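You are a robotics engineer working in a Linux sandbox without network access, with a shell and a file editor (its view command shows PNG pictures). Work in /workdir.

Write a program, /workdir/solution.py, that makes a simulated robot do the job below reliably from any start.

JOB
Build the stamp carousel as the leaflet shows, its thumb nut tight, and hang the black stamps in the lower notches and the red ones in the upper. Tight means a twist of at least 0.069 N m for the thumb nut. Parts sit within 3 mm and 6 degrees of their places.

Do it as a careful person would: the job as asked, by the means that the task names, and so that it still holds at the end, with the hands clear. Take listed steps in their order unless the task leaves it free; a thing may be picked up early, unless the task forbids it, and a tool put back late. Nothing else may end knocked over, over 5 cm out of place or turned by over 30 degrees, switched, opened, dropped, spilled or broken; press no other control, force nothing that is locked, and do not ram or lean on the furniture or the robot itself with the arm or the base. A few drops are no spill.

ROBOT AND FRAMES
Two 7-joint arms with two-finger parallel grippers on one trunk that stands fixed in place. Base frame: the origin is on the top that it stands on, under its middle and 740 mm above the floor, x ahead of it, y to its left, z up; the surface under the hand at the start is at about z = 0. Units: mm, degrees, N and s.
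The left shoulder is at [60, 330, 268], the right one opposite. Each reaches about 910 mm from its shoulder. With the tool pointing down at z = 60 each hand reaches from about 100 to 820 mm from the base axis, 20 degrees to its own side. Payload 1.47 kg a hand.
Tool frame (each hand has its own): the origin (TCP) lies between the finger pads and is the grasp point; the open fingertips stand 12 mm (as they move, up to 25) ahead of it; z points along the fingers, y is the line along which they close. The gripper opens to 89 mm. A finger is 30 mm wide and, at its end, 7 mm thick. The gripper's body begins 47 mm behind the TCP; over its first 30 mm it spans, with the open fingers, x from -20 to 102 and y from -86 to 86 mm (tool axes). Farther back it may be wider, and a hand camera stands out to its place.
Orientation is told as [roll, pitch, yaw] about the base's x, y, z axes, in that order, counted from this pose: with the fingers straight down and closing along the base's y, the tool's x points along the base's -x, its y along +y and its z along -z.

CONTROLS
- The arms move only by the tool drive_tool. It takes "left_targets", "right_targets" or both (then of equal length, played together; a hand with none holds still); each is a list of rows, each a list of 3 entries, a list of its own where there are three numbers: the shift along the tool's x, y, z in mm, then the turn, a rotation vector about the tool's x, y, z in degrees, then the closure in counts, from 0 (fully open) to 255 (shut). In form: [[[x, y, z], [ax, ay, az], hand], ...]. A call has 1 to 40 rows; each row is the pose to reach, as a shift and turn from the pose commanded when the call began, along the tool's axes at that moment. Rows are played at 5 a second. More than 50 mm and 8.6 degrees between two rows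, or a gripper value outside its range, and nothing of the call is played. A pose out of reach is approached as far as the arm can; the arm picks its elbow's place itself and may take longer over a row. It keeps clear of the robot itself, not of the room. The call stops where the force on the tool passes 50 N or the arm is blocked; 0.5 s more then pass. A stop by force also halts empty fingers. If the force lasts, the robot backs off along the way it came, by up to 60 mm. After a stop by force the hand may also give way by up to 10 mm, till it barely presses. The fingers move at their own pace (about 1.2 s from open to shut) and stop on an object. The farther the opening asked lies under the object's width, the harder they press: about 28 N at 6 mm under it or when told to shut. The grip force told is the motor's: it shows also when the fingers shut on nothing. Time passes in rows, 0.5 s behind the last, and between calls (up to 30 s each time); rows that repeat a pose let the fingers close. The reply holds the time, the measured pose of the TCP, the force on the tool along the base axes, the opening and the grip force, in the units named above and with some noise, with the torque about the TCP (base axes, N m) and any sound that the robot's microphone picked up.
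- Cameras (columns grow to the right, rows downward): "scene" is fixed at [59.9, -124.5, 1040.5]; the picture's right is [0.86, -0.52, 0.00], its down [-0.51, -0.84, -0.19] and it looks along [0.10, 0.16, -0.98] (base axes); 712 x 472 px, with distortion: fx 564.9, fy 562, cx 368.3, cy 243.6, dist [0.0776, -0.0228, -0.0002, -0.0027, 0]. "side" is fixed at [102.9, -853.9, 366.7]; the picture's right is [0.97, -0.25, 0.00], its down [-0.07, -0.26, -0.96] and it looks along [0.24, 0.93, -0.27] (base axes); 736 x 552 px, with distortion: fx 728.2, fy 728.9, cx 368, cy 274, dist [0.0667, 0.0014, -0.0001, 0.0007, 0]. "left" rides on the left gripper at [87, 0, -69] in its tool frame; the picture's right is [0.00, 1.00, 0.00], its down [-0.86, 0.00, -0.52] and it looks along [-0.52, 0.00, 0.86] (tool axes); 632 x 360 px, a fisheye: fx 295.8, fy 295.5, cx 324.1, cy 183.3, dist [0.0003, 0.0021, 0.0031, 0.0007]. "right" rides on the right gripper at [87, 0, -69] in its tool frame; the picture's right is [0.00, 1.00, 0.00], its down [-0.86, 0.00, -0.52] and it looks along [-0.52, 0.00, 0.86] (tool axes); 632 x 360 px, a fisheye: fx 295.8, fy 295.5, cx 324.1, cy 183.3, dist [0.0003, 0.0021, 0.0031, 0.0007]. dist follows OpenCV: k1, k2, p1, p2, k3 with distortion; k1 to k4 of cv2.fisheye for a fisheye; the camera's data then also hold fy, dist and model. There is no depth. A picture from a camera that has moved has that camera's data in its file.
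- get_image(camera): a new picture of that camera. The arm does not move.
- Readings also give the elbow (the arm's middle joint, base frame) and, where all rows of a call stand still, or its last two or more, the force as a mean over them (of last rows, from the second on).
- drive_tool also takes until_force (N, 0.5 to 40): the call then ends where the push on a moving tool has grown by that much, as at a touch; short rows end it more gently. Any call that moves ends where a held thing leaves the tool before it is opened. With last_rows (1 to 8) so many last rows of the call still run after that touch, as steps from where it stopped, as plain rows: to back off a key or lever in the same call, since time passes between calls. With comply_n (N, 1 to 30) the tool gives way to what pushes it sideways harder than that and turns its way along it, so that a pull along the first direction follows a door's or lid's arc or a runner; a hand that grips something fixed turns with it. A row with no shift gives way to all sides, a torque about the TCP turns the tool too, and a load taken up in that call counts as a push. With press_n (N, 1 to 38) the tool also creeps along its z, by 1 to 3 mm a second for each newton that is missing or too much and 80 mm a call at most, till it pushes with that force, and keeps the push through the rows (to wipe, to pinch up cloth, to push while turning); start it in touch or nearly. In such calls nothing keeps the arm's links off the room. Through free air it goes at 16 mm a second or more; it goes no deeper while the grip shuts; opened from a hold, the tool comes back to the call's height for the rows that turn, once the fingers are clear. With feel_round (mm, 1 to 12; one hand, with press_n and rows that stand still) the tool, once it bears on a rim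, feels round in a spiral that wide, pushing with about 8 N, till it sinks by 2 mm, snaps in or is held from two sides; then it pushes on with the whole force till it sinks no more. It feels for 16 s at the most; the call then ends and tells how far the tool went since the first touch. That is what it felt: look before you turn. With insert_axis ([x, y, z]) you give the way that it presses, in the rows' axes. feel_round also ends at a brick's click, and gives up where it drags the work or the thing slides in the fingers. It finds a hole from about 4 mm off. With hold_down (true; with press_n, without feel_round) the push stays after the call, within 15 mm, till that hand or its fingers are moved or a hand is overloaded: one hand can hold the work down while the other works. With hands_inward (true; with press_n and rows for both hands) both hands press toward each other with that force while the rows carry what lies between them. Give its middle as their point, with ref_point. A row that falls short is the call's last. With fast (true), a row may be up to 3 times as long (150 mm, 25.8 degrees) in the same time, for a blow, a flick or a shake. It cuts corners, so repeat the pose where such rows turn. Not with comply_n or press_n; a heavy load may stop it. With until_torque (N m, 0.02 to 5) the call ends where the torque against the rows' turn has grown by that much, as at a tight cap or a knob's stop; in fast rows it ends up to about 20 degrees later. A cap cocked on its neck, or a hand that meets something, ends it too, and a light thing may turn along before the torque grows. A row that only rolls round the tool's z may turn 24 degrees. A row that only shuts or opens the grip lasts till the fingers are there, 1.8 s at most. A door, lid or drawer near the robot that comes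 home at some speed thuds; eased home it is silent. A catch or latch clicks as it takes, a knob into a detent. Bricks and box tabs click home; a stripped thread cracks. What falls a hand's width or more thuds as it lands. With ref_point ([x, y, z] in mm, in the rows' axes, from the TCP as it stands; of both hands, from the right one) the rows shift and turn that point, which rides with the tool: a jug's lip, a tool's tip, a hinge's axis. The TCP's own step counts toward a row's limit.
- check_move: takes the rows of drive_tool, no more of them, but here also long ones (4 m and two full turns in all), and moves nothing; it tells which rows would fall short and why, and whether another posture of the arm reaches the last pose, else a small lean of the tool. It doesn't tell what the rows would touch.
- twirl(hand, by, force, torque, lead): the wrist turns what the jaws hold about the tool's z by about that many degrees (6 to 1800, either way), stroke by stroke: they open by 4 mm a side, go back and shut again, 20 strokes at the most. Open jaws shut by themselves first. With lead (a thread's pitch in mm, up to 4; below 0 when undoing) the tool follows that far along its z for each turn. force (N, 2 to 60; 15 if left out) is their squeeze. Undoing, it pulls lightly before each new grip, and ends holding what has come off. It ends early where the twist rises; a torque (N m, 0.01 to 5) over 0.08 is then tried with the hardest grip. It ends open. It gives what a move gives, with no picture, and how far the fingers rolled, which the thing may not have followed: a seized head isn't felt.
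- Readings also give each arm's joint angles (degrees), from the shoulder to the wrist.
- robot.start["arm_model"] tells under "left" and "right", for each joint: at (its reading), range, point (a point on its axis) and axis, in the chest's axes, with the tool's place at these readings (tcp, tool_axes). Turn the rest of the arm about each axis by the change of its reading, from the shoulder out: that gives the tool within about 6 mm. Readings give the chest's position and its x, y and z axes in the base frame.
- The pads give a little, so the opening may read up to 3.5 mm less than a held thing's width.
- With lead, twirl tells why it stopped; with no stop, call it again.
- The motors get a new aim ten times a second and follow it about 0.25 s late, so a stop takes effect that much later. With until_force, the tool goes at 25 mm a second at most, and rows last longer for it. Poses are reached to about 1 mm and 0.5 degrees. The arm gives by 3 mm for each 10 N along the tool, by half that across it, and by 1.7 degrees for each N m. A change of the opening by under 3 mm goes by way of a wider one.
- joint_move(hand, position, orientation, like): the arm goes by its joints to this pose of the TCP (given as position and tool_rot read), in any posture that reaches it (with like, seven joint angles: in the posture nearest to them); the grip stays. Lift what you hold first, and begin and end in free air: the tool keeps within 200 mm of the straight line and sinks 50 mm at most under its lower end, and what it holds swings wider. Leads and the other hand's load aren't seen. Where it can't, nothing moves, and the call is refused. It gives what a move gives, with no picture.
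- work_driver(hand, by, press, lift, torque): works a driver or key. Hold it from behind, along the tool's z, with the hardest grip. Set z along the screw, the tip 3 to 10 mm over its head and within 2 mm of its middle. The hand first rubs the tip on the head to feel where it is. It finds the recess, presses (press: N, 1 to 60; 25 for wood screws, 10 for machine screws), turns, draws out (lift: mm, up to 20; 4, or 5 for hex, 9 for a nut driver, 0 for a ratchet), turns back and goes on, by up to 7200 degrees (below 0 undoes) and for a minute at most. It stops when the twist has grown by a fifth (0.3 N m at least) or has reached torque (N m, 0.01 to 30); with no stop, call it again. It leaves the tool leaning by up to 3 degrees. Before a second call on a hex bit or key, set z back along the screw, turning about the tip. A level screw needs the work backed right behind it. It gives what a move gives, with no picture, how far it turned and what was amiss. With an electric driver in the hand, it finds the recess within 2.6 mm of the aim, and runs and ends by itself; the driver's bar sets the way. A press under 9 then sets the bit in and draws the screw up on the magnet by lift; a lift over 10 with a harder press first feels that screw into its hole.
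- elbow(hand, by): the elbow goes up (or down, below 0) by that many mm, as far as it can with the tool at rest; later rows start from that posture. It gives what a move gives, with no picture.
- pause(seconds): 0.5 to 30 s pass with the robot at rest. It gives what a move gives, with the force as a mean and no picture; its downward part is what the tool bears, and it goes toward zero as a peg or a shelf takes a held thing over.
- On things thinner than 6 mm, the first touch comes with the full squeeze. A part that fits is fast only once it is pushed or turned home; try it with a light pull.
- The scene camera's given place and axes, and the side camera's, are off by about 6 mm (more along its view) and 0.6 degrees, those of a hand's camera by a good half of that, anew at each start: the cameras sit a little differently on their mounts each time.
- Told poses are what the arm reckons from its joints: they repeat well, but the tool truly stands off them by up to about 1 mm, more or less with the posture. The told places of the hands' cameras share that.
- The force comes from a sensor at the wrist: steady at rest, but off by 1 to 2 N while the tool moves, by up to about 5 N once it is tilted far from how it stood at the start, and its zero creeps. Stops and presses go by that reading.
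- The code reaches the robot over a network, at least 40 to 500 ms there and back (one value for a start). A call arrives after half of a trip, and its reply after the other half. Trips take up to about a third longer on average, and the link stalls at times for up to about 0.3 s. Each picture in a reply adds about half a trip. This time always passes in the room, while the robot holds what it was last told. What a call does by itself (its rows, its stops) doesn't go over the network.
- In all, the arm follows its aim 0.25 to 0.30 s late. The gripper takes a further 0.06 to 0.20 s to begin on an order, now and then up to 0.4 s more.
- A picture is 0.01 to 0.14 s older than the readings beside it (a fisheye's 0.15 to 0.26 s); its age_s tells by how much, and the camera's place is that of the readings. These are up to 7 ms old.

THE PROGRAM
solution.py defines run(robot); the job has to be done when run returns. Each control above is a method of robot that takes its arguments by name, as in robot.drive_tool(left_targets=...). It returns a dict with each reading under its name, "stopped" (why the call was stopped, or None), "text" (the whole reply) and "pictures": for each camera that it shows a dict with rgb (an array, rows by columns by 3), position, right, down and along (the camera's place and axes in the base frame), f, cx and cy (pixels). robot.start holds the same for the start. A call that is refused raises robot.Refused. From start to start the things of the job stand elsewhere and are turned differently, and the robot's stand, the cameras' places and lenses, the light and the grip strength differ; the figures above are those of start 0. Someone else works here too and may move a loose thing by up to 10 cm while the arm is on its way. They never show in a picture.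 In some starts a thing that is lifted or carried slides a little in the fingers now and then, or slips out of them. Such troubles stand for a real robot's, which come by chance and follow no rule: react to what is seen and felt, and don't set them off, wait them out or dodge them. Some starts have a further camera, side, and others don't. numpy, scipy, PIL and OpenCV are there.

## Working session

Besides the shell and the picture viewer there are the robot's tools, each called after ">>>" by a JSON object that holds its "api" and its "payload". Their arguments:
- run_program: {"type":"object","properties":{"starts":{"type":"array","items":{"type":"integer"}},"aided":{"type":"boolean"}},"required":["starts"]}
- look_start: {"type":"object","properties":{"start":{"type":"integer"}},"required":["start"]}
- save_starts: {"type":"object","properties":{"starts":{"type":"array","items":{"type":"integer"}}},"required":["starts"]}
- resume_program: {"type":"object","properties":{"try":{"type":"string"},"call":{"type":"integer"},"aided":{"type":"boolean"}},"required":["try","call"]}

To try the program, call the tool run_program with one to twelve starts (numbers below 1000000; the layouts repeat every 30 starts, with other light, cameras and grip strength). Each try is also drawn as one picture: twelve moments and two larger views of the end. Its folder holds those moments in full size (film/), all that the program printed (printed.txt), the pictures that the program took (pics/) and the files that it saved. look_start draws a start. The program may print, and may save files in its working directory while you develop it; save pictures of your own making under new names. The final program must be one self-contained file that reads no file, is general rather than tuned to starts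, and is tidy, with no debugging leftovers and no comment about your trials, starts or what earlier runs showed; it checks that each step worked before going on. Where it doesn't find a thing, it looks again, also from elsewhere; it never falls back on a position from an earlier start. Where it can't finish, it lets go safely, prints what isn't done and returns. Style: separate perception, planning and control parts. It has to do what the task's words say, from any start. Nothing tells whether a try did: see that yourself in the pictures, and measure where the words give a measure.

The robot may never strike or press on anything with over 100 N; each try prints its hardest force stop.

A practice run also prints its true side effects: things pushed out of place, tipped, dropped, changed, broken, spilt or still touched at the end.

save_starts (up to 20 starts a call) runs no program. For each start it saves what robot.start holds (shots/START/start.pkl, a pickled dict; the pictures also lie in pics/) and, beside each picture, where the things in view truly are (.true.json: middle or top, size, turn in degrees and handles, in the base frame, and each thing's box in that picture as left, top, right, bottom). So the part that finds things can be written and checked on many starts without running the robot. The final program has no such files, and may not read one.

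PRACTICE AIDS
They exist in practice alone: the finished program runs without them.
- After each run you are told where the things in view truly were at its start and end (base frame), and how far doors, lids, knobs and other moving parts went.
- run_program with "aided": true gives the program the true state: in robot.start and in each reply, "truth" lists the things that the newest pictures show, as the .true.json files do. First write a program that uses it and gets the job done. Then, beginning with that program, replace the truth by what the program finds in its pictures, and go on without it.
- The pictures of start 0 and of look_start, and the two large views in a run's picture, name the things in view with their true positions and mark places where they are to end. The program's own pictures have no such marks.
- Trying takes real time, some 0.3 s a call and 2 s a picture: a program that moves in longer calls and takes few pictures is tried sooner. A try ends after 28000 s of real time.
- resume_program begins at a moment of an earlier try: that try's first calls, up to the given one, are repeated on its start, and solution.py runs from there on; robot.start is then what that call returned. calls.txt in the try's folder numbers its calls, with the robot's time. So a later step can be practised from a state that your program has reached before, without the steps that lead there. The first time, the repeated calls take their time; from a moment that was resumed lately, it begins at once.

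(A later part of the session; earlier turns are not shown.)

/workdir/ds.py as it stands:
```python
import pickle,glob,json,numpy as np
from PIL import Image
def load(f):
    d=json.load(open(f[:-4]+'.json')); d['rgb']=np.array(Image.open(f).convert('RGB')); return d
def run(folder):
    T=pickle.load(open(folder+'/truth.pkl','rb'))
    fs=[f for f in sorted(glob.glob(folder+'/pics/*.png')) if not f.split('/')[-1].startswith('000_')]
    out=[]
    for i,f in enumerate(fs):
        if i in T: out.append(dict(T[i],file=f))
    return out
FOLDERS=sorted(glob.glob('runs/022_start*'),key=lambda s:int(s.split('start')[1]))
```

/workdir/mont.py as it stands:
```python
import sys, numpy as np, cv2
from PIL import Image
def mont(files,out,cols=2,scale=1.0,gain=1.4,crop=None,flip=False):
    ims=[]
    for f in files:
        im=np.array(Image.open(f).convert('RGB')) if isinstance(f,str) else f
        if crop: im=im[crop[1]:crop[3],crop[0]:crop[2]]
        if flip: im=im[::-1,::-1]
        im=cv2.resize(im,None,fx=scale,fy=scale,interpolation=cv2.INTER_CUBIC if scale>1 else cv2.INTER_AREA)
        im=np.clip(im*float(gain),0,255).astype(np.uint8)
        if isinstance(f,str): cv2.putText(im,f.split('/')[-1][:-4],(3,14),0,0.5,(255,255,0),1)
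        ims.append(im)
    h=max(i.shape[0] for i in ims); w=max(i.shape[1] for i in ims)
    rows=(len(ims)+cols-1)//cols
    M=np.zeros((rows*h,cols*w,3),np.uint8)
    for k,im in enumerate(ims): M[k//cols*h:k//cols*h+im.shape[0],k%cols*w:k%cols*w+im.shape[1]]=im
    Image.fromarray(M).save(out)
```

```bash
cd /workdir && cat src/c_planning.py src/d_control.py
```

```text
# ======================================================================================
# Planning: grips, free places and clear paths
# ======================================================================================

SAFE_HEIGHT = 330.0
POST_TOP = BOARD_TOP + FOOT.height
UPRIGHT = 3.0
LEAST_TILT, MOST_TILT = -60.0, 48.0
SIGNS = {'left': 1, 'right': -1}

# Each arm's way out of the other's reach, from beside the board to its parking place.
WAY_OUT = {'left': np.array([(400, 330, 350, 120, 0), (370, 867, 350, 120, 0), (-200, 780, 380, 240, 0)], float),
           'right': np.array([(400, -330, 350, -120, 0), (370, -867, 350, -120, 0)], float)}


@dataclass
class Grip:
    """How a part is held for mounting. The tilt keeps the palm clear of the post and the discs."""
    side: str
    azimuth: float   # where the hand likes to point
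    tilt: float
    height: float    # of the gripped point on the part's axis
    width: float
    pad: tuple       # that point's x and z in the tool's frame
    sag: float       # how far the part may slide down unseen

    @property
    def opening(self):
        return max(45, self.width + 21)


GRIPS = {SLEEVE: Grip('left', 250, 40, 47, 18, (-2, 12), 30),
         LARGE_DISC: Grip('left', 240, 35, 12, 24, (9.6, 20.8), 8),
         SMALL_DISC: Grip('left', 255, 5, 13, 24, (0, 18), 8),
         NUT: Grip('right', -215, 0, 28, 31, (0, 18), 8),
         BLACK_STAMP: Grip('right', -180, 15, 56, 24, (3, 18), 8),
         RED_STAMP: Grip('right', -180, 15, 56, 24, (3, 18), 8)}


@dataclass
class Grasp:
    """A way to take a part: the tool's azimuth and tilt, and where the pads meet it."""
    azimuth: float
    tilt: float
    pad: tuple

    def pose(self, thing):
        point = thing.at(GRIPS[thing.shape].height)
        return pose_for(np.array([self.pad[0], 0, self.pad[1]]), point, self.azimuth, self.tilt)

    def approach(self, thing):
        """Poses for a look from above, a look from close by and the grasp."""
        above = thing.middle * [1, 1, 0] + UP * (thing.skin[:, 2].max() + 110)
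        grasp = self.pose(thing)
        return [np.r_[above, self.azimuth, np.clip(self.tilt, -10, 10)], raised(grasp, 40), grasp]


def pose_for(tool_point, point, azimuth, tilt):
    """The pose that brings a point of the tool to a point in the room."""
    turned = np.array([0, 0, 0, azimuth, tilt], float)
    return np.r_[point - tool_axes(turned) @ tool_point, azimuth, tilt]


def shifted(pose, shift):
    return pose + np.r_[shift, 0, 0]


def raised(pose, by):
    return shifted(pose, UP * by)


def at_height(pose, height):
    return raised(pose, height - pose[2])


def backed_off(pose, by):
    return shifted(pose, -by * tool_axes(pose)[:, 2])


def righting_tilt(held):
    """The tool's tilt at which the held part stands upright."""
    return np.degrees(np.arctan2(-held.axis[0], -held.axis[2]))


def upright_pose(held, origin, azimuth):
    return pose_for(held.origin, origin, azimuth, righting_tilt(held))


def spread(poses, step, turn):
    """Poses along the path after its first, at most step mm and turn degrees apart."""
    path = []
    for a, b in zip(poses, poses[1:]):
        count = int(max(norm((b - a)[:3]) / step, norm((b - a)[3:]) / turn)) + 1
        path.extend(np.linspace(a, b, count + 1)[1:])


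def azimuths(side, near, through=None, period=15):
    """The azimuths that the wrist allows, a period apart, the nearest first."""
    through = near if through is None else through
    every = through + period * np.arange(-720 // period, 720 // period)
    return sorted(every[abs(SIGNS[side] * every - 135) <= 195], key=lambda azimuth: abs(azimuth - near))


def clearance(world, poses, gap, held=None, but=None):
    """The least room along the path for the hand and what it holds; below zero they touch.

    The room round the board isn't mapped, so it counts as a slope that rises from the board's edge.
    The table counts as free round the part given as but, which itself is no obstacle.
    """
    path = np.vstack([poses[0], *spread(poses, 8, 4)])
    balls = hand_balls(gap)
    if held is not None:
        balls = np.vstack([balls, np.c_[held.skin, np.full(len(held.skin), 6.0)]])
    points = path[:, None, :3] + balls[:, :3] @ tool_axes(path).transpose(0, 2, 1)
    points, radii = points.reshape(-1, 3), np.tile(balls[:, 3], len(path))
    height, outside = points[:, 2], world.board.beyond(points)
    floor = np.where(outside < 5, BOARD_TOP, 0)
    if but is not None:
        outside = np.minimum(outside, norm((points - but.middle)[:, :2]) - 70)
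    slope = np.maximum((height - 1.5 * (outside - 25)) / 1.8, height - 255)
    room = (np.minimum(height - floor, slope) - radii).min()
    for thing in [*world.things(but), *world.pegs, Thing(TRUNK, np.zeros(3), np.eye(3))]:
        near = norm(points - thing.middle) - radii < thing.shape.radius + thing.shape.height / 2 + 10
        if near.any():
            room = min(room, (distance_to(thing, points[near]) - radii[near]).min())
    return room


def detours(start, goal, post):
    """Level ways between two poses: straight, and round the post either way."""
    yield []
    (first, last), (begin, end) = zip(*[(norm((p[:3] - post)[:2]), azimuth_of(p[:3] - post)) for p in (start, goal)])
    short = wrap(end - begin)
    for sweep, facing in itertools.product((short, short - np.copysign(360, short)), (False, True)):
        way = []
        for share in np.linspace(0, 1, int(abs(sweep) / 25) + 2):
            pose = start + share * (goal - start)
            pose[:2] = (post + heading(begin + share * sweep) * max(135, first + share * (last - first)))[:2]
            if facing:
                pose[3] = goal[3] - (1 - share) * sweep
            way.append(pose)
        yield way


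def routes(world, start, goal, gap, held=None):
    """Clear paths to the goal: up, across and down. Low ones come first, so that nothing can fall far."""
    lowest, options = max(start[2], goal[2]), []
    for height in np.arange(lowest, max(lowest, SAFE_HEIGHT) + 30, 30):
        a, b = at_height(start, height), at_height(goal, height)
        for way in detours(a, b, world.post) if world.tower and held is not None else [[]]:
            length = norm(np.diff([a, *way, b], axis=0)).sum()
            options.append((height + length / 8, [a, a, *way, b, b, goal]))
    for _, route in sorted(options, key=lambda option: option[0]):
        if clearance(world, route, gap, held) > 0:
            yield route


def mounting_grasps(thing):
    grip = GRIPS[thing.shape]
    if thing.lean < UPRIGHT:
        yield from (Grasp(azimuth, grip.tilt, grip.pad) for azimuth in azimuths(grip.side, grip.azimuth))


def pad_point(tilt, depth):
    """The point of the pads that has their lowest corner this far below it."""
    x, t = 9.6 * np.clip(tilt / 35, -1, 1), np.radians(abs(tilt))
    return x, 25 - (depth - (15 - abs(x)) * np.sin(t)) / np.cos(t)


def moving_grasps(thing, side):
    """Ways to take a part however it lies; first those from which it can be stood up."""
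    grip, level = GRIPS[thing.shape], UPRIGHT < thing.lean < 180 - UPRIGHT
    near = SIGNS[side] * 190
    ways = azimuths(side, near, azimuth_of(thing.axis), 180) if level else azimuths(side, near, period=30)
    leans = [np.degrees(np.arctan2(thing.axis @ heading(azimuth), thing.axis[2])) for azimuth in ways]
    options = [(azimuth, righting - lean) for righting in (grip.tilt, 42, -57)
               for azimuth, lean in zip(ways, leans) if -58 < righting - lean < 43]
    options += [(azimuth, tilt) for tilt in ((40, -55) if thing.lean > 150 else (0, 25, -25)) for azimuth in ways]
    point = thing.at(grip.height)
    depth = 6.5 if thing.shape.notches else np.clip(point[2] - thing.skin[:, 2].min() - 1.5, 7, 11)
    for azimuth, tilt in options:
        yield Grasp(azimuth, tilt, pad_point(tilt, depth))


def clear_grasps(world, thing, grasps):
    opening = GRIPS[thing.shape].opening
    for grasp in grasps:
        path = grasp.approach(thing)
        if clearance(world, [at_height(path[0], SAFE_HEIGHT), *path], opening, but=thing) > -0.5:
            yield grasp


def free_spots(world, shape, near):
    """Roomy places on the board, away from the carousel and not far from a point; the best first."""
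    spots = world.board.grid(10, -35)
    room = np.min([norm((spots[:, None] - thing.skin[::4])[..., :2]).min(1)
                   for thing in [*world.things(), *world.pegs]], axis=0) - shape.radius
    usable = (room > 12) & (norm(spots - world.post) > 160)
    worth = np.minimum(room, 90) - 0.1 * norm(spots - near) - 0.3 * np.maximum(world.board.beyond(spots) + 90, 0)
    chosen = []
    for spot in spots[usable][np.argsort(-worth[usable])]:
        if len(chosen) < 8 and all(norm(spot - other) > 50 for other in chosen):
            chosen.append(spot)
    return chosen


def resting_poses(world, held, side, start):
    """Poses that set the held part on a free spot: upright if the hand can, else lying handily."""
    tilt, near = righting_tilt(held), start[3]
    if not LEAST_TILT <= tilt <= MOST_TILT:
        lying = np.copysign(held.shape.rests[0][0] if held.shape.rests else 90, tilt)
        tilt, near = np.clip(tilt - lying, LEAST_TILT, 42), SIGNS[side] * (30 if lying > 0 else 210)
    for spot, azimuth in itertools.product(free_spots(world, held.shape, start[:3]), azimuths(side, near, period=30)):
        pose = pose_for(held.middle, spot, azimuth, tilt)
        balls = hand_balls(0)[:3]
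        lowest = min(held.carried(pose[:3], tool_axes(pose)).skin[:, 2].min(),
                     (pose[2] + balls[:, :3] @ tool_axes(pose)[2] - balls[:, 3]).min())
        pose = raised(pose, BOARD_TOP - lowest)
        if clearance(world, [raised(pose, 40), raised(pose, 1)], GRIPS[held.shape].opening) > 0:
            yield pose


def notch_yaw(world):
    """Where a notch of each disc is to point: along the board, and above one of the lower disc's."""
    along = azimuth_of(world.board.axes[:, 0])
    return along + sum(wrap(disc.yaw - along, 360 / disc.shape.notches[0]) for disc in world.discs.values())


def poses_on_post(world, held, yaw):
    """Poses that seat the held part on the post; a disc gets a notch toward the yaw."""
    grip, seat = GRIPS[held.shape], world.next_seat().origin
    ways = azimuths(grip.side, -110 if held.shape is NUT else grip.azimuth)
    if held.shape.notches:
        ways = azimuths(grip.side, grip.azimuth, yaw - yaw_in_hand(held), 360 // held.shape.notches[0])
    for azimuth in ways:
        pose = upright_pose(held, seat, azimuth)
        if clearance(world, [over_post(pose, seat, held.shape), pose], grip.opening) > -2:
            yield pose


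def yaw_in_hand(held):
    """The held part's yaw when it is upright and the tool's azimuth is zero."""
    return held.carried(np.zeros(3), tool_axes(upright_pose(held, np.zeros(3), 0))).yaw


def over_post(pose, seat, shape):
    return raised(pose, POST_TOP + 15 + GRIPS[shape].sag - seat[2])


# A stamp comes to its notch from this far out, with the disc at the middle of its neck.
ENTRY_OUT, ENTRY_UP, RELEASE_GAP = 45.0, 12.0, 40.0


def entry_of(seat):
    return seat.origin + heading(seat.yaw) * ENTRY_OUT + UP * ENTRY_UP


def poses_at_notch(world, held, notch, near):
    """Poses at the notch's entry and at its end, the hand facing the post as nearly as it can."""
    seat = world.seat_in(notch)
    for aside in (0, -15, 15, -30, 30):
        for azimuth in azimuths('right', near, seat.yaw + 180 + aside, 360):
            poses = [upright_pose(held, origin, azimuth) for origin in (entry_of(seat), seat.origin)]
            if clearance(world, poses, RELEASE_GAP) > 0:
                yield poses


def askew(world, notch):
    """Whether the stamp in the notch hangs short of its end."""
    seat = world.seat_in(notch)
    return seat.local(world.hung[notch].origin)[0] > 2.0


def in_the_way(world, notch):
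    """The loose parts that a stamp would meet on its way into the notch."""
    seat = world.seat_in(notch)
    swept = np.vstack([seat.skin + shift for shift in np.linspace(0, entry_of(seat) - seat.origin, 6)])
    return [thing for thing in world.loose if distance_to(thing, swept).min() < 12]


def poses_above(point, side, height=290.0):
    """Poses from which the hand camera sees the table round a point from three sides."""
    return [np.r_[point[:2], height, SIGNS[side] * azimuth, -10] for azimuth in (110, 190, 270)]


def close_poses(board, side):
    """Low and slanting looks at a hand's half of the board, which show how its camera sits."""
    sign = SIGNS[side]
    return [np.r_[board.place(sign * along)[:2], height, sign * azimuth, tilt]
            for along, height, azimuth, tilt in ((105, 150, 265, 35), (235, 135, 235, 0), (190, 135, 160, 20))]


def poses_round_carousel(post, side):
    """Slanting looks at the carousel from three sides, which reach under its discs."""
    return [np.r_[(post - heading(azimuth) * 130)[:2], 190, azimuth, 25]
            for azimuth in SIGNS[side] * np.array([270.0, 180.0, 90.0])]


def stations(board):
    """Points to look round for a lost part: along the board, then beside it."""
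    return [board.place(along, across) for along, across in
            ((-220, 0), (0, 0), (220, 0), (-400, 0), (400, 0), *itertools.product((-260, 0, 260), (-170, 170)))]


def resting_places(world, centre, radius):
    """Where a part's underside can be near a point: on the board, the table, a disc or the post."""
    steps = np.arange(-radius, radius + 1, 4.0)
    flat = np.array([(x, y, 0) for x in steps for y in steps if np.hypot(x, y) <= radius]) + centre * [1, 1, 0]
    outside = world.board.beyond(flat)
    places = [flat[outside < 12] + UP * BOARD_TOP, flat[outside > -12]]
    for disc in (thing for thing in world.things() if thing.shape.notches):
        places.append(flat[norm((flat - disc.origin)[:, :2]) < disc.shape.radius] + UP * disc.at(PLATE_TOP)[2])
    if 0 < len(world.tower) < len(STACK):
        places.append(world.post + UP * FOOT.bounds[1:, 2:])
    return np.vstack(places)


# ======================================================================================
# Control: one arm with its gripper, force sensor and camera
# ======================================================================================

class Setback(Exception):
    """A step did not go as planned."""


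class Arm:
    """Every move is reckoned from the measured pose, and is checked against it afterwards."""

    def __init__(self, robot, side):
        self.robot, self.side, self.reply = robot, side, robot.start
        self.chain = Chain(robot.start['arm_model'][side], robot.start['chest position'], SIGNS[side])
        self.camera = HandCamera(robot.start['pictures'][side], self.position, self.axes)
        self.opening, self.held = 89.0, None

    def reading(self, name):
        return np.array(self.reply[f'{self.side}_{name}'], float)

    @property
    def position(self):
        return self.reading('position')

    @property
    def axes(self):
        return Rotation.from_euler('xyz', self.reading('tool_rot'), degrees=True).as_matrix() * [-1, 1, -1]

    @property
    def pose(self):
        _, y, z = self.axes.T
        rough = self.chain.azimuth(self.reading('joint angles'))
        azimuth = rough + wrap(azimuth_of(y) - 90 - rough)
        return np.r_[self.position, azimuth, np.degrees(np.arctan2(z @ heading(azimuth), -z[2]))]

    @property
    def gap(self):
        return float(self.reading('finger_gap'))

    @property
    def load(self):
        """The held part in the base frame."""
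        return self.held.carried(self.position, self.axes)

    def _targets(self, path=None, still=0):
        closure = int(np.clip(round((88.8 - self.opening) / 0.349), 0, 255))
        rows = [[[0, 0, 0], [0, 0, 0], closure]] * still
        for pose in () if path is None else path:
            turn = Rotation.from_matrix(self.axes.T @ tool_axes(pose)).as_rotvec(degrees=True)
            rows.append([((pose[:3] - self.position) @ self.axes).tolist(), turn.tolist(), closure])
        return {f'{self.side}_targets': rows}

    def _call(self, control, **arguments):
        """Runs a control and tells whether it was stopped."""
        try:
            self.reply = control(**arguments)
        except self.robot.Refused as refusal:
            raise Setback(f'a move was refused: {refusal}') from None
        if self.held is not None and ('left the tool' in (self.reply['stopped'] or '') or not self.grips(self.held)):
            name, self.held = self.held.shape.name, None
            raise Setback(f'the {name} slipped out of the fingers')
        return bool(self.reply['stopped'])

    def grips(self, thing):
        return abs(self.gap - GRIPS[thing.shape].width) < 4

    def _expect(self, pose):
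        error = self.pose - pose
        if norm(error[:3]) > 6 or norm(wrap(error[3:])) > 4:
            raise Setback(f'the {self.side} hand did not get where it was sent')

    def reaches(self, poses):
        path = spread([self.pose, *poses], 150, 45)
        try:
            return 'every row is in reach' in self.robot.check_move(**self._targets(path[:40]))['text']
        except self.robot.Refused:
            return False

    def move(self, *poses, step=40):
        """Goes through the poses in free air."""
        path = spread([self.pose, *poses], step, 8)
        for part in np.array_split(path, -(-len(path) // 40)):
            self._call(self.robot.drive_tool, **self._targets(part))
            self._expect(part[-1])

    def hop(self, pose):
        """Goes to a high pose by the joints, which brings the elbow back upright."""
        angles = Rotation.from_matrix(tool_axes(pose) * [-1, 1, -1]).as_euler('xyz', degrees=True)
        try:
            self._call(self.robot.joint_move, hand=self.side, position=pose[:3].tolist(),
                       orientation=angles.tolist(), like=self.chain.posture(pose).tolist())
        except Setback:
            if not self.reaches([pose]):
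                return False
            self.move(pose)
        return True

    def touch(self, pose, force):
        """Goes slowly toward the pose and tells whether something stopped it.

        The sensor errs while the tool moves, so a stop counts only if it comes again at the same place.
        """
        for attempt in range(8):
            before = self.position
            if not self._call(self.robot.drive_tool, **self._targets(spread([self.pose, pose], 10, 4)),
                              until_force=force):
                self._expect(pose)
                return False
            if attempt and norm(self.position - before) < 1.5:
                break
        return True

    def feel_for_hole(self, radius):
        self._call(self.robot.drive_tool, **self._targets(still=3), press_n=4, feel_round=radius,
                   insert_axis=(-UP @ self.axes).tolist())

    def rest(self):
        self._call(self.robot.pause, seconds=0.5)

    def look(self, board):
        self.rest()
        picture = self.robot.get_image(camera=self.side)['pictures'][self.side]
        return self.camera.view(picture, self.position, self.axes, self.gap, board)

    def set_opening(self, opening):
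        self.held = None
        if abs(opening - self.opening) > 1:
            self.opening = opening
            self._call(self.robot.drive_tool, **self._targets(still=3))

    def grasp(self, thing):
        """Shuts the fingers on the part, which they draw to their middle."""
        grip = GRIPS[thing.shape]
        self.set_opening(grip.width - 7)
        if not self.grips(thing):
            raise Setback(f'the fingers did not find the {thing.shape.name}')
        held = thing.within(self.position, self.axes)
        self.held = held.moved([0, -held.at(grip.height)[1], 0])

    def twirl(self, degrees, torque):
        """Screws on what is between the fingers and tells whether the twist rose to the torque."""
        self.held = None
        stopped = self._call(self.robot.twirl, hand=self.side, by=degrees, force=15, torque=torque, lead=THREAD_PITCH)
        self.opening = self.gap
        return stopped

    def twist(self, torque):
        """Turns the held nut on in small steps and tells whether it bore the torque at rest."""
        self.rest()
        slack = self.reading('torque')[2]
        for _ in range(12):
            self._call(self.robot.drive_tool, **self._targets([self.pose - [0, 0, 0, 3, 0]] * 3))
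            if self.reading('torque')[2] - slack > torque:
                self.rest()
                if self.reading('torque')[2] - slack > torque:
                    return True
        return False
```

```bash
cd /workdir && cat src/e_job.py
```

```text
# ======================================================================================
# The job
# ======================================================================================

TIGHT = 0.11   # N m: what the nut has to bear, well over the 0.069 that is asked for
MOST_STEPS, MOST_SETBACKS = 70, 16


class CannotFinish(Exception):
    """Trying again would not help."""


class Job:
    """Does the first step that is still open, and after a setback looks at the table anew."""

    def __init__(self, robot):
        self.robot, self.world, self.arm = robot, None, None
        self.arms = {side: Arm(robot, side) for side in SIGNS}
        self.unsurveyed, self.lost, self.pushed = ['right', 'left'], set(), []
        self.tight = self.inspected = False

    def run(self):
        setbacks, trouble = 0, None
        for _ in range(MOST_STEPS):
            step = self.recover if trouble else self.next_step()
            if step is None:
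                return
            try:
                step()
                trouble = None
            except Setback as setback:
                setbacks, trouble = setbacks + 1, setback
                print(f'Setback: {setback}.')
                if setbacks > MOST_SETBACKS:
                    break
        raise CannotFinish('too much went wrong')

    def next_step(self):
        if self.world is None:
            return self.begin
        if self.unsurveyed:
            return self.survey
        if len(self.world.tower) <= len(STACK):
            return self.stack
        if not self.tight:
            return self.tighten
        if self.notches_to_mend():
            return self.push_home
        if self.notches_to_fill():
            return self.hang
        return None if self.inspected else self.inspect

    def notches_to_fill(self):
        world = self.world
        return [notch for notch in world.notches if notch not in world.hung and (
            STAMPS_OF[notch[0]] not in self.lost or any(t.shape is STAMPS_OF[notch[0]] for t in world.loose))]

    def notches_to_mend(self):
        return [notch for notch in self.world.hung if askew(self.world, notch) and self.pushed.count(notch) < 2]

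    def not_done(self):
        world = self.world
        if world is None or not world.tower:
            return ['nothing is built']
        things = [f'the {shape.name} is not on the post' for shape in STACK[len(world.tower) - 1:]]
        things += [] if self.tight else ['the thumb nut is not tight']
        for stamp in STAMPS_OF.values():
            count = PARTS[stamp] - sum(t.shape is stamp and not askew(world, n) for n, t in world.hung.items())
            things += [f'{count} {stamp.name}(s) not hung'] if count else []
        return things

    # ---- Getting about

    def rise(self):
        if self.arm.position[2] < SAFE_HEIGHT - 5:
            self.arm.move(at_height(self.arm.pose, SAFE_HEIGHT))

    def follow(self, poses):
        for pose in poses:
            if not self.arm.hop(pose):
                raise Setback(f'the {self.arm.side} arm found no way')

    def park(self):
        self.rise()
        self.follow(WAY_OUT[self.arm.side])
        self.arm = None

    def use(self, side):
        """Brings that arm to the board, with the other one out of its way."""
        if self.arm is not self.arms[side]:
            if self.arm is not None:
                self.park()
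            self.arm = self.arms[side]
            self.follow(WAY_OUT[side][-2::-1])
        return self.arm

    def travel(self, goal, then=()):
        """Goes to the goal by a clear route from which the poses in then are in reach, if there is one."""
        arm = self.arm
        for route in itertools.islice(routes(self.world, arm.pose, goal, arm.gap, arm.held), 4):
            if arm.reaches([*route, *then]):
                arm.move(*route)
                return True
        return False

    # ---- Looking

    def look(self):
        return self.arm.look(self.world.board)

    def looks(self, poses):
        """Views from those of the poses that the hand can get to."""
        self.rise()
        self.arm.set_opening(89)
        views = []
        for pose in poses:
            if (views or self.arm.hop(at_height(pose, SAFE_HEIGHT))) and self.travel(pose):
                views.append(self.look())
        return views

    def begin(self):
        """Clears the view and finds the board: from above, else with a hand camera."""
        for side in ('right', 'left'):
            self.arm = self.arms[side]
            self.park()
        board = find_board(View(self.robot.get_image(camera='scene')['pictures']['scene']))
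        for x, azimuth in itertools.product((300, 450), (-180, -20)):
            if board is None and self.use('right').hop(np.array([x, 0, 450, azimuth, -10.0])):
                board = find_board(self.arm.look(None))
        if board is None:
            raise CannotFinish('the board is not to be seen')
        self.world = World(board)

    def survey(self):
        """Finds the parts on a hand's half of the board, and measures on them how its camera sits."""
        world, side = self.world, self.unsurveyed[0]
        camera, centre = self.use(side).camera, world.board.place(SIGNS[side] * 170)
        places = resting_places(World(world.board), centre, 230)
        views = self.looks(poses_above(centre, side))
        bold = [shape for shape in PARTS if shape not in (NUT, SLEEVE)]
        for view in views:
            seen = World(world.board)
            find_missing(seen, [view], places, bold, False)
            if seen.tower and seen.loose:
                break
        else:
            raise Setback('the parts are not to be seen')
        camera.calibrate(seen.things(), views, (10, 6, 3, 2))
        find_missing(world, views, places, bold, False)
        views += self.looks(close_poses(world.board, side)) if world.tower else []
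        near = [thing for thing in world.things() if norm(thing.origin - centre) < 230]
        camera.calibrate(near, views, (8, 5, 3, 2, 2))
        find_missing(world, views, places, PARTS, False)
        world.pegs += [Thing(PEG, thing.origin, thing.axes) for thing in world.loose if thing.shape is SLEEVE]
        if not world.tower:
            raise Setback('the foot is not to be seen')
        self.unsurveyed.pop(0)

    def measure_carousel(self):
        """Finds where the post stands now, from opposite sides; returns the views."""
        world, sign = self.world, SIGNS[self.arm.side]
        views = self.looks([np.r_[world.post[:2], 285, sign * azimuth, -5] for azimuth in (100, 250)])
        if not fit_carousel(world, views):
            mark = next(iter(world.discs.values()), world.tower[0])
            places = resting_places(World(world.board), world.post, 130) * [1, 1, 0] + UP * mark.origin[2]
            for found in search(mark.shape, views, places):
                for thing in world.carousel:
                    thing.origin = thing.origin + (found.origin - mark.origin) * (thing is not mark)
                mark.become(found)
                return views
            raise Setback('the carousel is not to be seen')
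        return views

    def take_stock(self, near):
        """Checks the parts round a point, and looks farther afield for those that are missing."""
        world, side = self.world, self.arm.side
        tours = [(centre, poses_above(centre, side)) for centre in [near, *stations(world.board)]]
        tours.insert(1, (world.post, poses_round_carousel(world.post, side)))
        for centre, poses in tours:
            views = self.looks(poses)
            if not views:
                continue
            check_loose(world, views, centre, 170)
            if norm((centre - world.post)[:2]) < 170:
                self.check_carousel(views)
            find_missing(world, views, resting_places(world, centre, 170), [s for s in PARTS if s is not FOOT], True)
            if centre is world.post and self.wants(SLEEVE) and self.sleeve_on_post():
                world.tower.append(world.next_seat())
            if not any(world.missing(shape) > 0 for shape in PARTS if shape not in self.lost):
                return
        self.lost = {shape for shape in PARTS if world.missing(shape) > 0}

    def wants(self, shape):
        """Whether that shape comes next on the post and one of its kind is unaccounted for."""
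        world = self.world
        return len(world.tower) <= len(STACK) and world.next_seat().shape is shape and world.missing(shape) > 0

    def check_carousel(self, views):
        world = self.world
        fit_carousel(world, views)
        if self.tight:
            check_notches(world, views)
        elif any(self.wants(shape) for shape in (LARGE_DISC, SMALL_DISC, NUT)):
            world.tower += filter(None, [part_on_post(world, views)])

    def sleeve_on_post(self):
        """A bright sleeve hardly shows on the bright post, so the fingers feel for it."""
        seat, arm = self.world.next_seat(), self.arm
        grasp = self.choose(seat, mounting_grasps(seat))
        if grasp is None:
            return False
        pose = grasp.pose(seat)
        if not self.travel(backed_off(pose, 60), [pose]) or arm.touch(pose, 5):
            raise Setback('the fingers could not get to the post')
        arm.set_opening(GRIPS[SLEEVE].width - 7)
        there = arm.grips(seat)
        self.release(GRIPS[SLEEVE].opening)
        return there

    def confirm(self, thing, views):
        """Checks in the newest view that the part is still there, and refits it to all of them."""
        others = self.world.things(thing)
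        fitted, score = settle(thing, views[-1:], others)
        if score < 0.8 * SEEN or norm(fitted.middle - thing.middle) > 6:
            raise Setback(f'the {thing.shape.name} is not where it was')
        thing.become(settle(fitted, views, others)[0])

    def sight_load(self):
        """Measures how far the held part has slid and turned; returns the view."""
        arm, view = self.arm, self.look()
        if arm.held.shape is not SLEEVE:
            load, score = fit_along(arm.load, [view], self.world.things(), range(-3, 14), 0.3)
            if score < 0.7 * SEEN:
                raise Setback(f'the {load.shape.name} does not sit right in the fingers')
            arm.held = load.within(arm.position, arm.axes)
        return view

    # ---- Taking and leaving

    def loose_part(self, shape):
        """The part of that shape to take next: an upright one, near the post."""
        world = self.world
        if not any(thing.shape is shape for thing in world.loose) and shape not in self.lost:
            self.take_stock(self.arm.position)
            return None
        return min((thing for thing in world.loose if thing.shape is shape), default=None,
                   key=lambda thing: (thing.lean > UPRIGHT, norm(thing.origin - world.post)))

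    def choose(self, thing, grasps):
        """Brings the open hand over the part, for the first grasp that is clear and in reach."""
        arm, near = self.arm, False
        self.rise()
        arm.set_opening(GRIPS[thing.shape].opening)
        for grasp in itertools.islice(clear_grasps(self.world, thing, grasps), 20):
            path = grasp.approach(thing)
            high = at_height(path[0], max(SAFE_HEIGHT, path[0][2]))
            near = near or arm.hop(high)
            if near and arm.reaches([high, *path]):
                arm.move(high)
                return grasp
        return None

    def pick(self, thing, grasps):
        """Takes and lifts the part, looking on the way down; False if no grasp will do."""
        arm, views = self.arm, []
        grasp = self.choose(thing, grasps)
        if grasp is None:
            return False
        for stage in range(3):
            pose = grasp.approach(thing)[stage]
            if stage < 2:
                arm.move(pose)
            elif arm.touch(pose, 5) and norm(arm.position - pose[:3]) > 4:
                raise Setback(f'something is in the way of the {thing.shape.name}')
            if stage == 0 or thing.shape is not SLEEVE or thing.lean > UPRIGHT:
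                views.append(self.look())
                self.confirm(thing, views)
        arm.touch(at_height(grasp.pose(thing), arm.position[2]), 5)
        arm.grasp(thing)
        self.world.loose.remove(thing)
        arm.move(raised(arm.pose, 30), step=15)
        return True

    def fetch(self, thing):
        """Takes the part as it is held for mounting; where that won't do, sets it up handily instead."""
        if self.pick(thing, mounting_grasps(thing)):
            return True
        self.rearrange(thing)
        return False

    def rearrange(self, thing):
        for side in sorted(SIGNS, key=lambda side: side != self.arm.side):
            self.use(side)
            if self.pick(thing, moving_grasps(thing, side)):
                return self.set_down()
        raise Setback(f'neither hand can take the {thing.shape.name}')

    def set_down(self):
        """Sets the held part on a free spot, and looks how it rests there."""
        arm = self.arm
        for pose in itertools.islice(resting_poses(self.world, arm.held, arm.side, arm.pose), 30):
            if self.travel(raised(pose, 40), [pose]):
                break
        else:
            raise Setback(f'there is no place for the {arm.held.shape.name}')
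        arm.touch(raised(pose, -10), 3)
        place = arm.load.middle
        self.release(GRIPS[arm.held.shape].opening)
        self.take_stock(place)

    def release(self, opening):
        self.arm.set_opening(opening)
        self.arm.move(backed_off(self.arm.pose, 55), step=20)

    def recover(self):
        if self.arm is None or self.world is None:
            return
        self.arm.rest()
        if self.arm.held is not None:
            return self.set_down()
        place = self.arm.position
        if place[2] < SAFE_HEIGHT - 50:
            self.release(max(self.arm.opening, self.arm.gap + 12, 45))
        if not self.unsurveyed:
            self.take_stock(place)

    # ---- Building

    def stack(self):
        """Puts the next part on the post."""
        world, shape = self.world, self.world.next_seat().shape
        arm = self.use(GRIPS[shape].side)
        thing = self.loose_part(shape)
        if thing is None:
            if shape in self.lost:
                raise CannotFinish(f'the {shape.name} is not to be found')
            return
        self.measure_carousel()
        if not self.fetch(thing):
            return
        seat, yaw = world.next_seat().origin, notch_yaw(world)
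        for pose in itertools.islice(poses_on_post(world, arm.held, yaw), 10):
            if self.travel(over_post(pose, seat, shape), [pose]):
                break
        else:
            raise Setback(f'there is no way to the post with the {shape.name}')
        self.sight_load()
        turn = wrap(yaw - arm.load.yaw, 360 / shape.notches[0]) if shape.notches else 0
        pose = upright_pose(arm.held, seat, arm.pose[3] + turn)
        arm.move(at_height(pose, arm.position[2]))
        self.lower_onto_post(pose, seat[2])
        self.release(GRIPS[shape].opening)
        thing = world.next_seat() if shape is SLEEVE else part_on_post(world, [self.look()])
        if thing is None:
            raise Setback(f'the {shape.name} does not show on the post')
        world.tower.append(thing)

    def lower_onto_post(self, pose, level):
        """Lowers the held part till it sits; where it catches on the post, feels for its bore."""
        arm, shape, aim = self.arm, self.arm.held.shape, pose
        allowed = {SLEEVE: GRIPS[SLEEVE].sag + 5, NUT: 12}.get(shape, 4)
        for radius in (2.5, 2.5, 4, 4, None):
            if not arm.touch(raised(aim, -6), 4):
                raise Setback(f'the {shape.name} found nothing to sit on')
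            self.sight_load()
            if arm.load.origin[2] - level < allowed:
                return
            if radius:
                caught = arm.position[2]
                arm.feel_for_hole(radius)
                sank = caught - arm.position[2] > 1.5
                aim = np.r_[arm.position[:2], pose[2:]] if sank else pose
                if not sank:
                    arm.move(raised(arm.pose, 3), at_height(pose, caught + 3), step=5)
        raise Setback(f'the {shape.name} does not go onto the post')

    def tighten(self):
        """Screws the nut down, tries its twist at rest and checks that it sits on the disc."""
        world, arm = self.world, self.use('right')
        nut, seat = world.tower[-1], world.tower[-2].at(SMALL_DISC.height)
        self.sight_nut(self.measure_carousel())
        grasp = self.choose(nut, (Grasp(azimuth, 0, GRIPS[NUT].pad) for azimuth in (-110, -80, -140)))
        if grasp is None:
            raise Setback('the thumb nut is out of reach')
        arm.move(raised(grasp.pose(nut), 40))
        for _ in range(4):
            self.sight_nut([self.look()])
            if arm.touch(np.r_[grasp.pose(nut)[:3], arm.pose[3], 0], 5):
                raise Setback('something is in the way of the thumb nut')
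            if arm.twirl(1440, TIGHT):
                self.sight_nut([self.look()])
                arm.grasp(nut)
                self.tight = arm.twist(TIGHT)
            arm.set_opening(GRIPS[NUT].opening)
            if self.tight:
                break
            arm.move(grasp.pose(nut))
        self.release(GRIPS[NUT].opening)
        self.sight_nut(self.measure_carousel())
        if not self.tight or nut.origin[2] - seat[2] > 2.5:
            self.tight = False
            raise Setback('the thumb nut is not home')

    def sight_nut(self, views):
        world = self.world
        nut = world.tower.pop()
        found = part_on_post(world, views)
        if found is None:
            raise Setback('the thumb nut does not show on the post')
        nut.origin = np.r_[world.post[:2], found.origin[2]]
        world.tower.append(nut)

    # ---- Hanging

    def hang(self):
        """Hangs a stamp, the black ones first; what stands in front of the notch is taken or moved first."""
        world, arm = self.world, self.use('right')
        notch = min(self.notches_to_fill(), key=lambda n: (n[0] is SMALL_DISC, len(in_the_way(world, n))))
        shape, blocking = STAMPS_OF[notch[0]], in_the_way(world, notch)
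        self.inspected = False
        if len(blocking) > 1 or blocking and blocking[0].shape is not shape:
            return self.rearrange(blocking[0])
        stamp = blocking[0] if blocking else self.loose_part(shape)
        if stamp is None or not self.fetch(stamp):
            return
        for entry, home in poses_at_notch(world, arm.held, notch, arm.pose[3]):
            if self.travel(entry, [home]):
                break
        else:
            raise Setback('there is no way to the notch')
        fit_carousel(world, [self.sight_load()], [arm.load])
        arm.move(upright_pose(arm.held, entry_of(world.seat_in(notch)), arm.pose[3]))
        self.slide_home(notch)

    def slide_home(self, notch):
        """Slides the held stamp to the notch's end, lowers its knob onto the disc and checks it there."""
        world, arm = self.world, self.arm
        seat, start = world.seat_in(notch), arm.pose
        home = at_height(upright_pose(arm.held, seat.origin, start[3]), start[2])
        for aside in (0, 1.2, -1.2):
            aim = shifted(home, seat.axes[:, 1] * aside)
            if not arm.touch(aim, 2.5) or seat.local(arm.load.origin)[0] < 1.5:
                break
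            arm.move(shifted(arm.pose, seat.axes[:, 0] * 2))
        if seat.local(arm.load.origin)[0] > 6 or not arm.touch(raised(arm.pose, -ENTRY_UP - 4), 2.5):
            entry = upright_pose(arm.held, entry_of(seat), start[3])
            arm.move(at_height(arm.pose, entry[2]), entry, step=5)
            raise Setback(f'the {seat.shape.name} does not go into its notch')
        world.hung[notch] = arm.load
        self.release(RELEASE_GAP)
        stamp = stamp_in(world, notch, [self.look()])
        if stamp is None:
            raise Setback(f'the {seat.shape.name} does not show in its notch')
        world.hung[notch] = stamp

    def push_home(self):
        """Takes a stamp that hangs short of its notch's end, and slides it in."""
        world, arm, notch = self.world, self.use('right'), self.notches_to_mend()[0]
        stamp, grip = world.hung[notch], GRIPS[world.hung[notch].shape]
        self.pushed.append(notch)
        self.inspected = False
        facing = azimuths('right', -135, world.seat_in(notch).yaw + 180, 360)
        grasp = self.choose(stamp, (Grasp(azimuth, grip.tilt, grip.pad) for azimuth in facing))
        if grasp is None:
            return
        arm.move(grasp.approach(stamp)[1])
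        self.confirm(stamp, [self.look()])
        if arm.touch(grasp.pose(stamp), 5):
            raise Setback(f'something is in the way of the {stamp.shape.name}')
        arm.grasp(world.hung.pop(notch))
        arm.move(raised(arm.pose, 4))
        self.slide_home(notch)

    def inspect(self):
        """Looks at the finished carousel from three sides."""
        self.use('right')
        self.check_carousel(self.looks(poses_round_carousel(self.world.post, 'right')))
        self.inspected = True

    def leave(self):
        """Lets go of what is still held, as low as it can, and takes the hand away."""
        try:
            if self.arm is not None and self.arm.held is not None:
                self.arm.touch(at_height(self.arm.pose, BOARD_TOP), 3)
                self.release(GRIPS[self.arm.held.shape].opening)
            if self.arm is not None:
                self.park()
        except Setback as setback:
            print(f'Setback: {setback}.')


def run(robot):
    job = Job(robot)
    try:
        job.run()
    except CannotFinish as reason:
        print(f'Stopping: {reason}.')
    job.leave()
    left = job.not_done()
    print('Not done: ' + '; '.join(left) + '.' if left else 'The carousel is built and all ten stamps hang.')
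```

```bash
cd /workdir && cat devwrap.py dev.py build.py tmp/t23.py; ls runs | tail -20; ls tmp | head -80
```

```text
# ---------------- dev wrapper (not part of the final program)
import sys as _sys, pickle as _pickle, time as _time, traceback as _tb
_SH={'foot':FOOT,'sleeve':SLEEVE,'large':LARGE_DISC,'small':SMALL_DISC,'nut':NUT,'black':BLACK_STAMP,'red':RED_STAMP}
def _f(v,n=1): return ','.join(f'{x:.{n}f}' for x in np.ravel(v))
def _tag():
    return '>'.join(fr.name for fr in _tb.extract_stack() if fr.name in Job.__dict__ and fr.name not in('run','look','<lambda>'))
def _pack(t): return None if t is None else (t.shape.name,t.origin.copy(),t.axes.copy())
def _snap(job):
    w=job.world
    if w is None: return None
    return dict(board=(w.board.centre,w.board.axes,w.board.half),loose=[_pack(t) for t in w.loose],tower=[_pack(t) for t in w.tower],
                hung={(n[0].name,n[1]):_pack(t) for n,t in w.hung.items()},pegs=[_pack(t) for t in w.pegs],tight=job.tight,
                arms={s:dict(eye=a.camera.eye,axes=a.camera.axes,white=a.camera.board_colour,held=_pack(a.held),opening=a.opening,
                             reply={k:v for k,v in a.reply.items() if k.startswith(s)}) for s,a in job.arms.items()})
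class _Proxy:
    def __init__(s,robot):
        s.r=robot; s.start=robot.start; s.Refused=robot.Refused; s.job=None; s.T={}; s.n=0; s.truth=None; s.t=0
    def __getattr__(s,name):
        def call(**kw):
            s.n+=1
            if FAULT: kw=FAULT(s,name,kw) or kw
            try: r=getattr(s.r,name)(**kw)
            except s.Refused as e: print(s.n,name,'REFUSED',str(e)[:200]); raise
            if name=='get_image':
                s.truth=r.get('truth'); s.T[len(s.T)]=dict(n=s.n,tag=_tag(),cam=kw['camera'],truth=s.truth,state=_snap(s.job)); print(s.n,'IMAGE',len(s.T)-1,_tag())
            elif name=='check_move':
                if 'every row is in reach' not in r['text']: print(s.n,'check NO',r['text'][:200].replace('\n',' '))
            elif name!='pause':
                side=kw.get('hand') or ('left' if 'left_targets' in kw else 'right'); a=s.job.arms[side]; old=a.reply; a.reply=r; s.t=r['time_s']
                ex=[l[:150] for l in r['text'].split('\n') if not l.startswith(('time_s','left_','right_','chest','left joints','right joints')) and 'changed by as much' not in l]
                print(s.n,r['time_s'],side[0],name[:5],*[f'{k}={v}' for k,v in kw.items() if k in('until_force','feel_round','by')],_f(a.pose),'F',_f(r[side+'_contact_force']),'Tz',r[side+'_torque'][2],'g',a.gap,'q',_f(r[side+'_joint angles'],0),'STOP' if r['stopped'] else '',*ex); a.reply=old
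            return r
        return call
def _err(P,t):
    c=[x for x in P.truth or [] if [k for k in _SH if k in x['name']] and _SH[[k for k in _SH if k in x['name']][0]] is t.shape]
    if not c: return f'{t.shape.name[:5]}@{_f(t.middle)} l{t.lean:.0f}'
    x=min(c,key=lambda x:norm(x['centre']-t.middle)); e=t.middle-x['centre']
    return f"{t.shape.name[:5]} e={_f(e)}"+(f" y{wrap(t.yaw-x['yaw'],360/t.shape.notches[0]):.1f}" if t.shape.notches else '')+(f" l{t.lean:.0f}/{x['tilt']}" if max(t.lean,x['tilt'])>2 else '')
def _after(P,name,what):
    fn=getattr(Job,name)
    def g(self,*a,**k):
        r=fn(self,*a,**k); print('  #',name,' | '.join(_err(P,t) for t in what(self,*a) if t is not None)); return r
    setattr(Job,name,g)
_run=run
def run(robot):
    out=_sys.stdout; _sys.stdout=open('log.txt','w',buffering=1); P=_Proxy(robot); t0=_time.time(); c0=_time.process_time()
    init=Job.__init__
    def _init(self,r): P.job=self; init(self,r)
    Job.__init__=_init
    for n,w in (('survey',lambda j:j.world.things()),('take_stock',lambda j,*a:j.world.loose),('measure_carousel',lambda j:[j.world.tower[0],*j.world.discs.values()]),('confirm',lambda j,t,v:[t]),
                ('sight_load',lambda j:[j.arm.load]),('sight_nut',lambda j,v:j.world.tower[-1:]),('slide_home',lambda j,n:[j.world.hung[n],j.world.seat_in(n)]),('inspect',lambda j:j.world.carousel)): _after(P,n,w)
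    for n in ('settle','fit_along'):
        def mk(fn,n):
            def g(*a,**k):
                t,sc=fn(*a,**k); who=_sys._getframe(1).f_code.co_name
                if who!='search' and (who!='check_loose' or sc<.6): print('   score',who,t.shape.name[:5],f'{sc:.2f}')
                return t,sc
            return g
        globals()[n]=mk(globals()[n],n)
    try: _run(P)
    except Exception: _tb.print_exc(file=_sys.stdout)
    finally:
        _pickle.dump(P.T,open('truth.pkl','wb')); _sys.stdout.close(); _sys.stdout=out
        L=open('log.txt').read().split('\n'); print(f'sim {P.t} real {_time.time()-t0:.0f} cpu {_time.process_time()-c0:.0f} calls {P.n}; setbacks:',[l[9:45] for l in L if l.startswith('Setback')][:6],L[-2][:200])
FAULT=None
import sys,pickle,json,os,glob,time; sys.path.insert(0,'/workdir')
for _f in sorted(glob.glob('/workdir/src/[a-e]_*.py')): exec(compile(open(_f).read(),_f,'exec'))
import ds
from mont import mont
np.set_printoptions(precision=2,suppress=True,linewidth=200)
SH={'foot':FOOT,'sleeve':SLEEVE,'large':LARGE_DISC,'small':SMALL_DISC,'nut':NUT,'black':BLACK_STAMP,'red':RED_STAMP}
def things(T):
    out=[]
    for t in T:
        s=[v for k,v in SH.items() if k in t['name']][0]
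        if t['tilt']>3: continue
        out.append(Thing(s,np.array([*t['centre'][:2],t['foot_top_z'][0]],float),leaning(t['yaw'],0)))
    return out
def draw(view,W,scale=2,gain=1.3):
    im=cv2.resize(np.clip(view.rgb*gain,0,255).astype(np.uint8),None,fx=scale,fy=scale,interpolation=cv2.INTER_CUBIC)
    col=[(0,255,0),(255,0,255),(0,255,255),(0,0,255),(255,255,0),(255,255,255)]
    for t in W:
        P,N,M=visible_outline(t,view,[o for o in W if o is not t])
        for u,m in zip((view.project(P)+.5)*scale-.5,M):
            if abs(u).max()<5000: cv2.circle(im,tuple((u*16).astype(int)),10,col[m],-1,cv2.LINE_AA,4)
    return im
R0=np.diag([-1.,1.,-1.])
def toolpose(e):
    l=e['last']; s=e['cam']
    return np.array(l[s+'_position'],float),Rotation.from_euler('xyz',l[s+'_tool_rot'],degrees=True).as_matrix()@R0,l[s+'_finger_gap']
_W={}
def woff(e):
    k=(e['file'].split('/pics')[0],e['cam'])
    if k not in _W:
        w=[]
        for x in ds.run(k[0]):
            if x['cam']==k[1]:
                p,R,g=toolpose(x); w.append(np.array(json.load(open(x['file'][:-4]+'.json'))['position'])-p-R@[86.68,0,-69.3])
        _W[k]=np.median(w,0)
    return _W[k]

def finger_corners_old(gap):
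    tip = np.interp(gap, [30, 45, 65, 89], [25, 23, 19, 12])
    finger = [(x, gap / 2 + y, tip - z) for x in (-15, 15) for y, z in ((-0.5, -1.5), (9, -1.5), (-0.5, 60), (19, 40))]
    link = [(x, gap / 2 + y, tip - z) for x in (-15, 18) for y, z in ((3, 45), (19, 45), (0, 80), (55, 80))]
    return [np.array(c)*[1,s,1] for c in (finger,link) for s in (-1,1)]
_B={};_C={}
def board_of(folder):
    if folder not in _B: _B[folder]=find_board(View(ds.load(ds.run(folder)[0]['file'])))
    return _B[folder]
def mkview(e,mount=np.zeros(6),bal=True):
    d=ds.load(e['file']); folder=e['file'].split('/pics')[0]
    if e['cam']!='scene': d['position']=d['position']-woff(e)
    v=View(d); v.shift(mount)
    if e['cam']!='scene':
        p,R,g=toolpose(e)
        for c in finger_corners(g): v.block(p+c@R.T)
    if bal:
        k=folder,e['cam']
        if k not in _C: _C[k]=mkview([x for x in ds.run(folder) if x['cam']==e['cam']][0],bal=False).colour_of(board_of(folder))
        v.balance(_C[k])
    return v
finger_corners=finger_hulls
BYNAME={s.name:s for s in (*PARTS,PEG)}
def unpack(t): return None if t is None else Thing(BYNAME[t[0]],t[1].copy(),t[2].copy())
def replay(folder):
    T=pickle.load(open(folder+'/truth.pkl','rb')); fs=sorted([f for f in glob.glob(folder+'/pics/*.png') if not os.path.basename(f).startswith('000_')],key=lambda f:int(os.path.basename(f).split('_')[0]))
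    return [dict(T[i],file=f) for i,f in zip(range(len(T)),fs)]
def world_of(e):
    s=e['state']; return World(Board(*s['board']),[unpack(t) for t in s['loose']],[unpack(t) for t in s['tower']],{(BYNAME[n[0]],n[1]):unpack(t) for n,t in s['hung'].items()},[unpack(t) for t in s['pegs']])
def pose_of(e):
    r=e['state']['arms'][e['cam']]['reply']; s=e['cam']
    return np.array(r[s+'_position'],float),Rotation.from_euler('xyz',r[s+'_tool_rot'],degrees=True).as_matrix()*[-1,1,-1],r[s+'_finger_gap']
def view_of(e,cal=None):
    a=(cal or e)['state']['arms'][e['cam']]; c=HandCamera.__new__(HandCamera); c.eye,c.axes,c.board_colour=a['eye'],a['axes'],a['white']
    return c.view(ds.load(e['file']),*pose_of(e),Board(*e['state']['board']))
def held_of(e):
    h=unpack(e['state']['arms'][e['cam']]['held']); return h and h.carried(*pose_of(e)[:2])
import sys,glob
s=''.join(open(f).read() for f in sorted(glob.glob('/workdir/src/[a-e]_*.py')))
if len(sys.argv)>1:
    s+=open('/workdir/devwrap.py').read()
    for f in sys.argv[2:]: s+='\n'+open(f).read()
open('/workdir/solution.py','w').write(s); compile(s,'solution.py','exec'); print(len(s.split('\n')),'lines')
import sys; sys.path.insert(0,"."); from dev import *
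def bare(view,board):
    step=5.
    x,y=np.meshgrid(np.arange(-100,800,step),np.arange(-700,700,step),indexing='ij'); P=np.stack([x,y,0*x],-1)
    L=np.log(view.sample(cv2.GaussianBlur(view.rgb,(0,0),1),P)+3); F=np.dstack([L[...,1],L[...,0]-L[...,2],L[...,0]-L[...,1]])
    out=board.beyond(P); ref=np.nanmedian(F[(out>12)&(out<30)],0); return F-ref,out
ims=[]
for f in [ds.run(f)[0]['file'] for f in ds.FOLDERS][:8]:
    v=View(ds.load(f)); b=find_board(v); F,out=bare(v,b); F=np.nan_to_num(F)
    x,y=np.meshgrid(np.arange(-100,800,5.),np.arange(-700,700,5.),indexing='ij')
    ims+=[np.nan_to_num(v.sample(v.rgb,np.stack([x,y,0*x],-1)))*1.4,np.dstack([128+F[...,0]*200]*3),np.dstack([128+F[...,1]*600]*3)]
mont([np.clip(i,0,255).astype(np.uint8) for i in ims],'tmp/m.png',cols=6,gain=1,scale=1)
020_start1
020_start2
020_start3
020_start4
021_start0
022_start1
022_start10
022_start11
022_start12
022_start13
022_start22
022_start29
022_start5
022_start6
022_start7
022_start8
022_start9
023_start1
023_start13
023_start7
a.png
an.py
b.png
corr0.npy
exp_stamp.py
exp_truth.py
m.png
m0.png
m18.png
m2.png
m27.png
m9.png
mounts.pkl
mounts_true.pkl
res.pkl
t1.py
t10.py
t11.py
t12.py
t2.py
t20.py
t21.py
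t22.py
t23.py
t3.py
t4.py
t5.py
t6.py
t7.py
t8.py
t9.py
```

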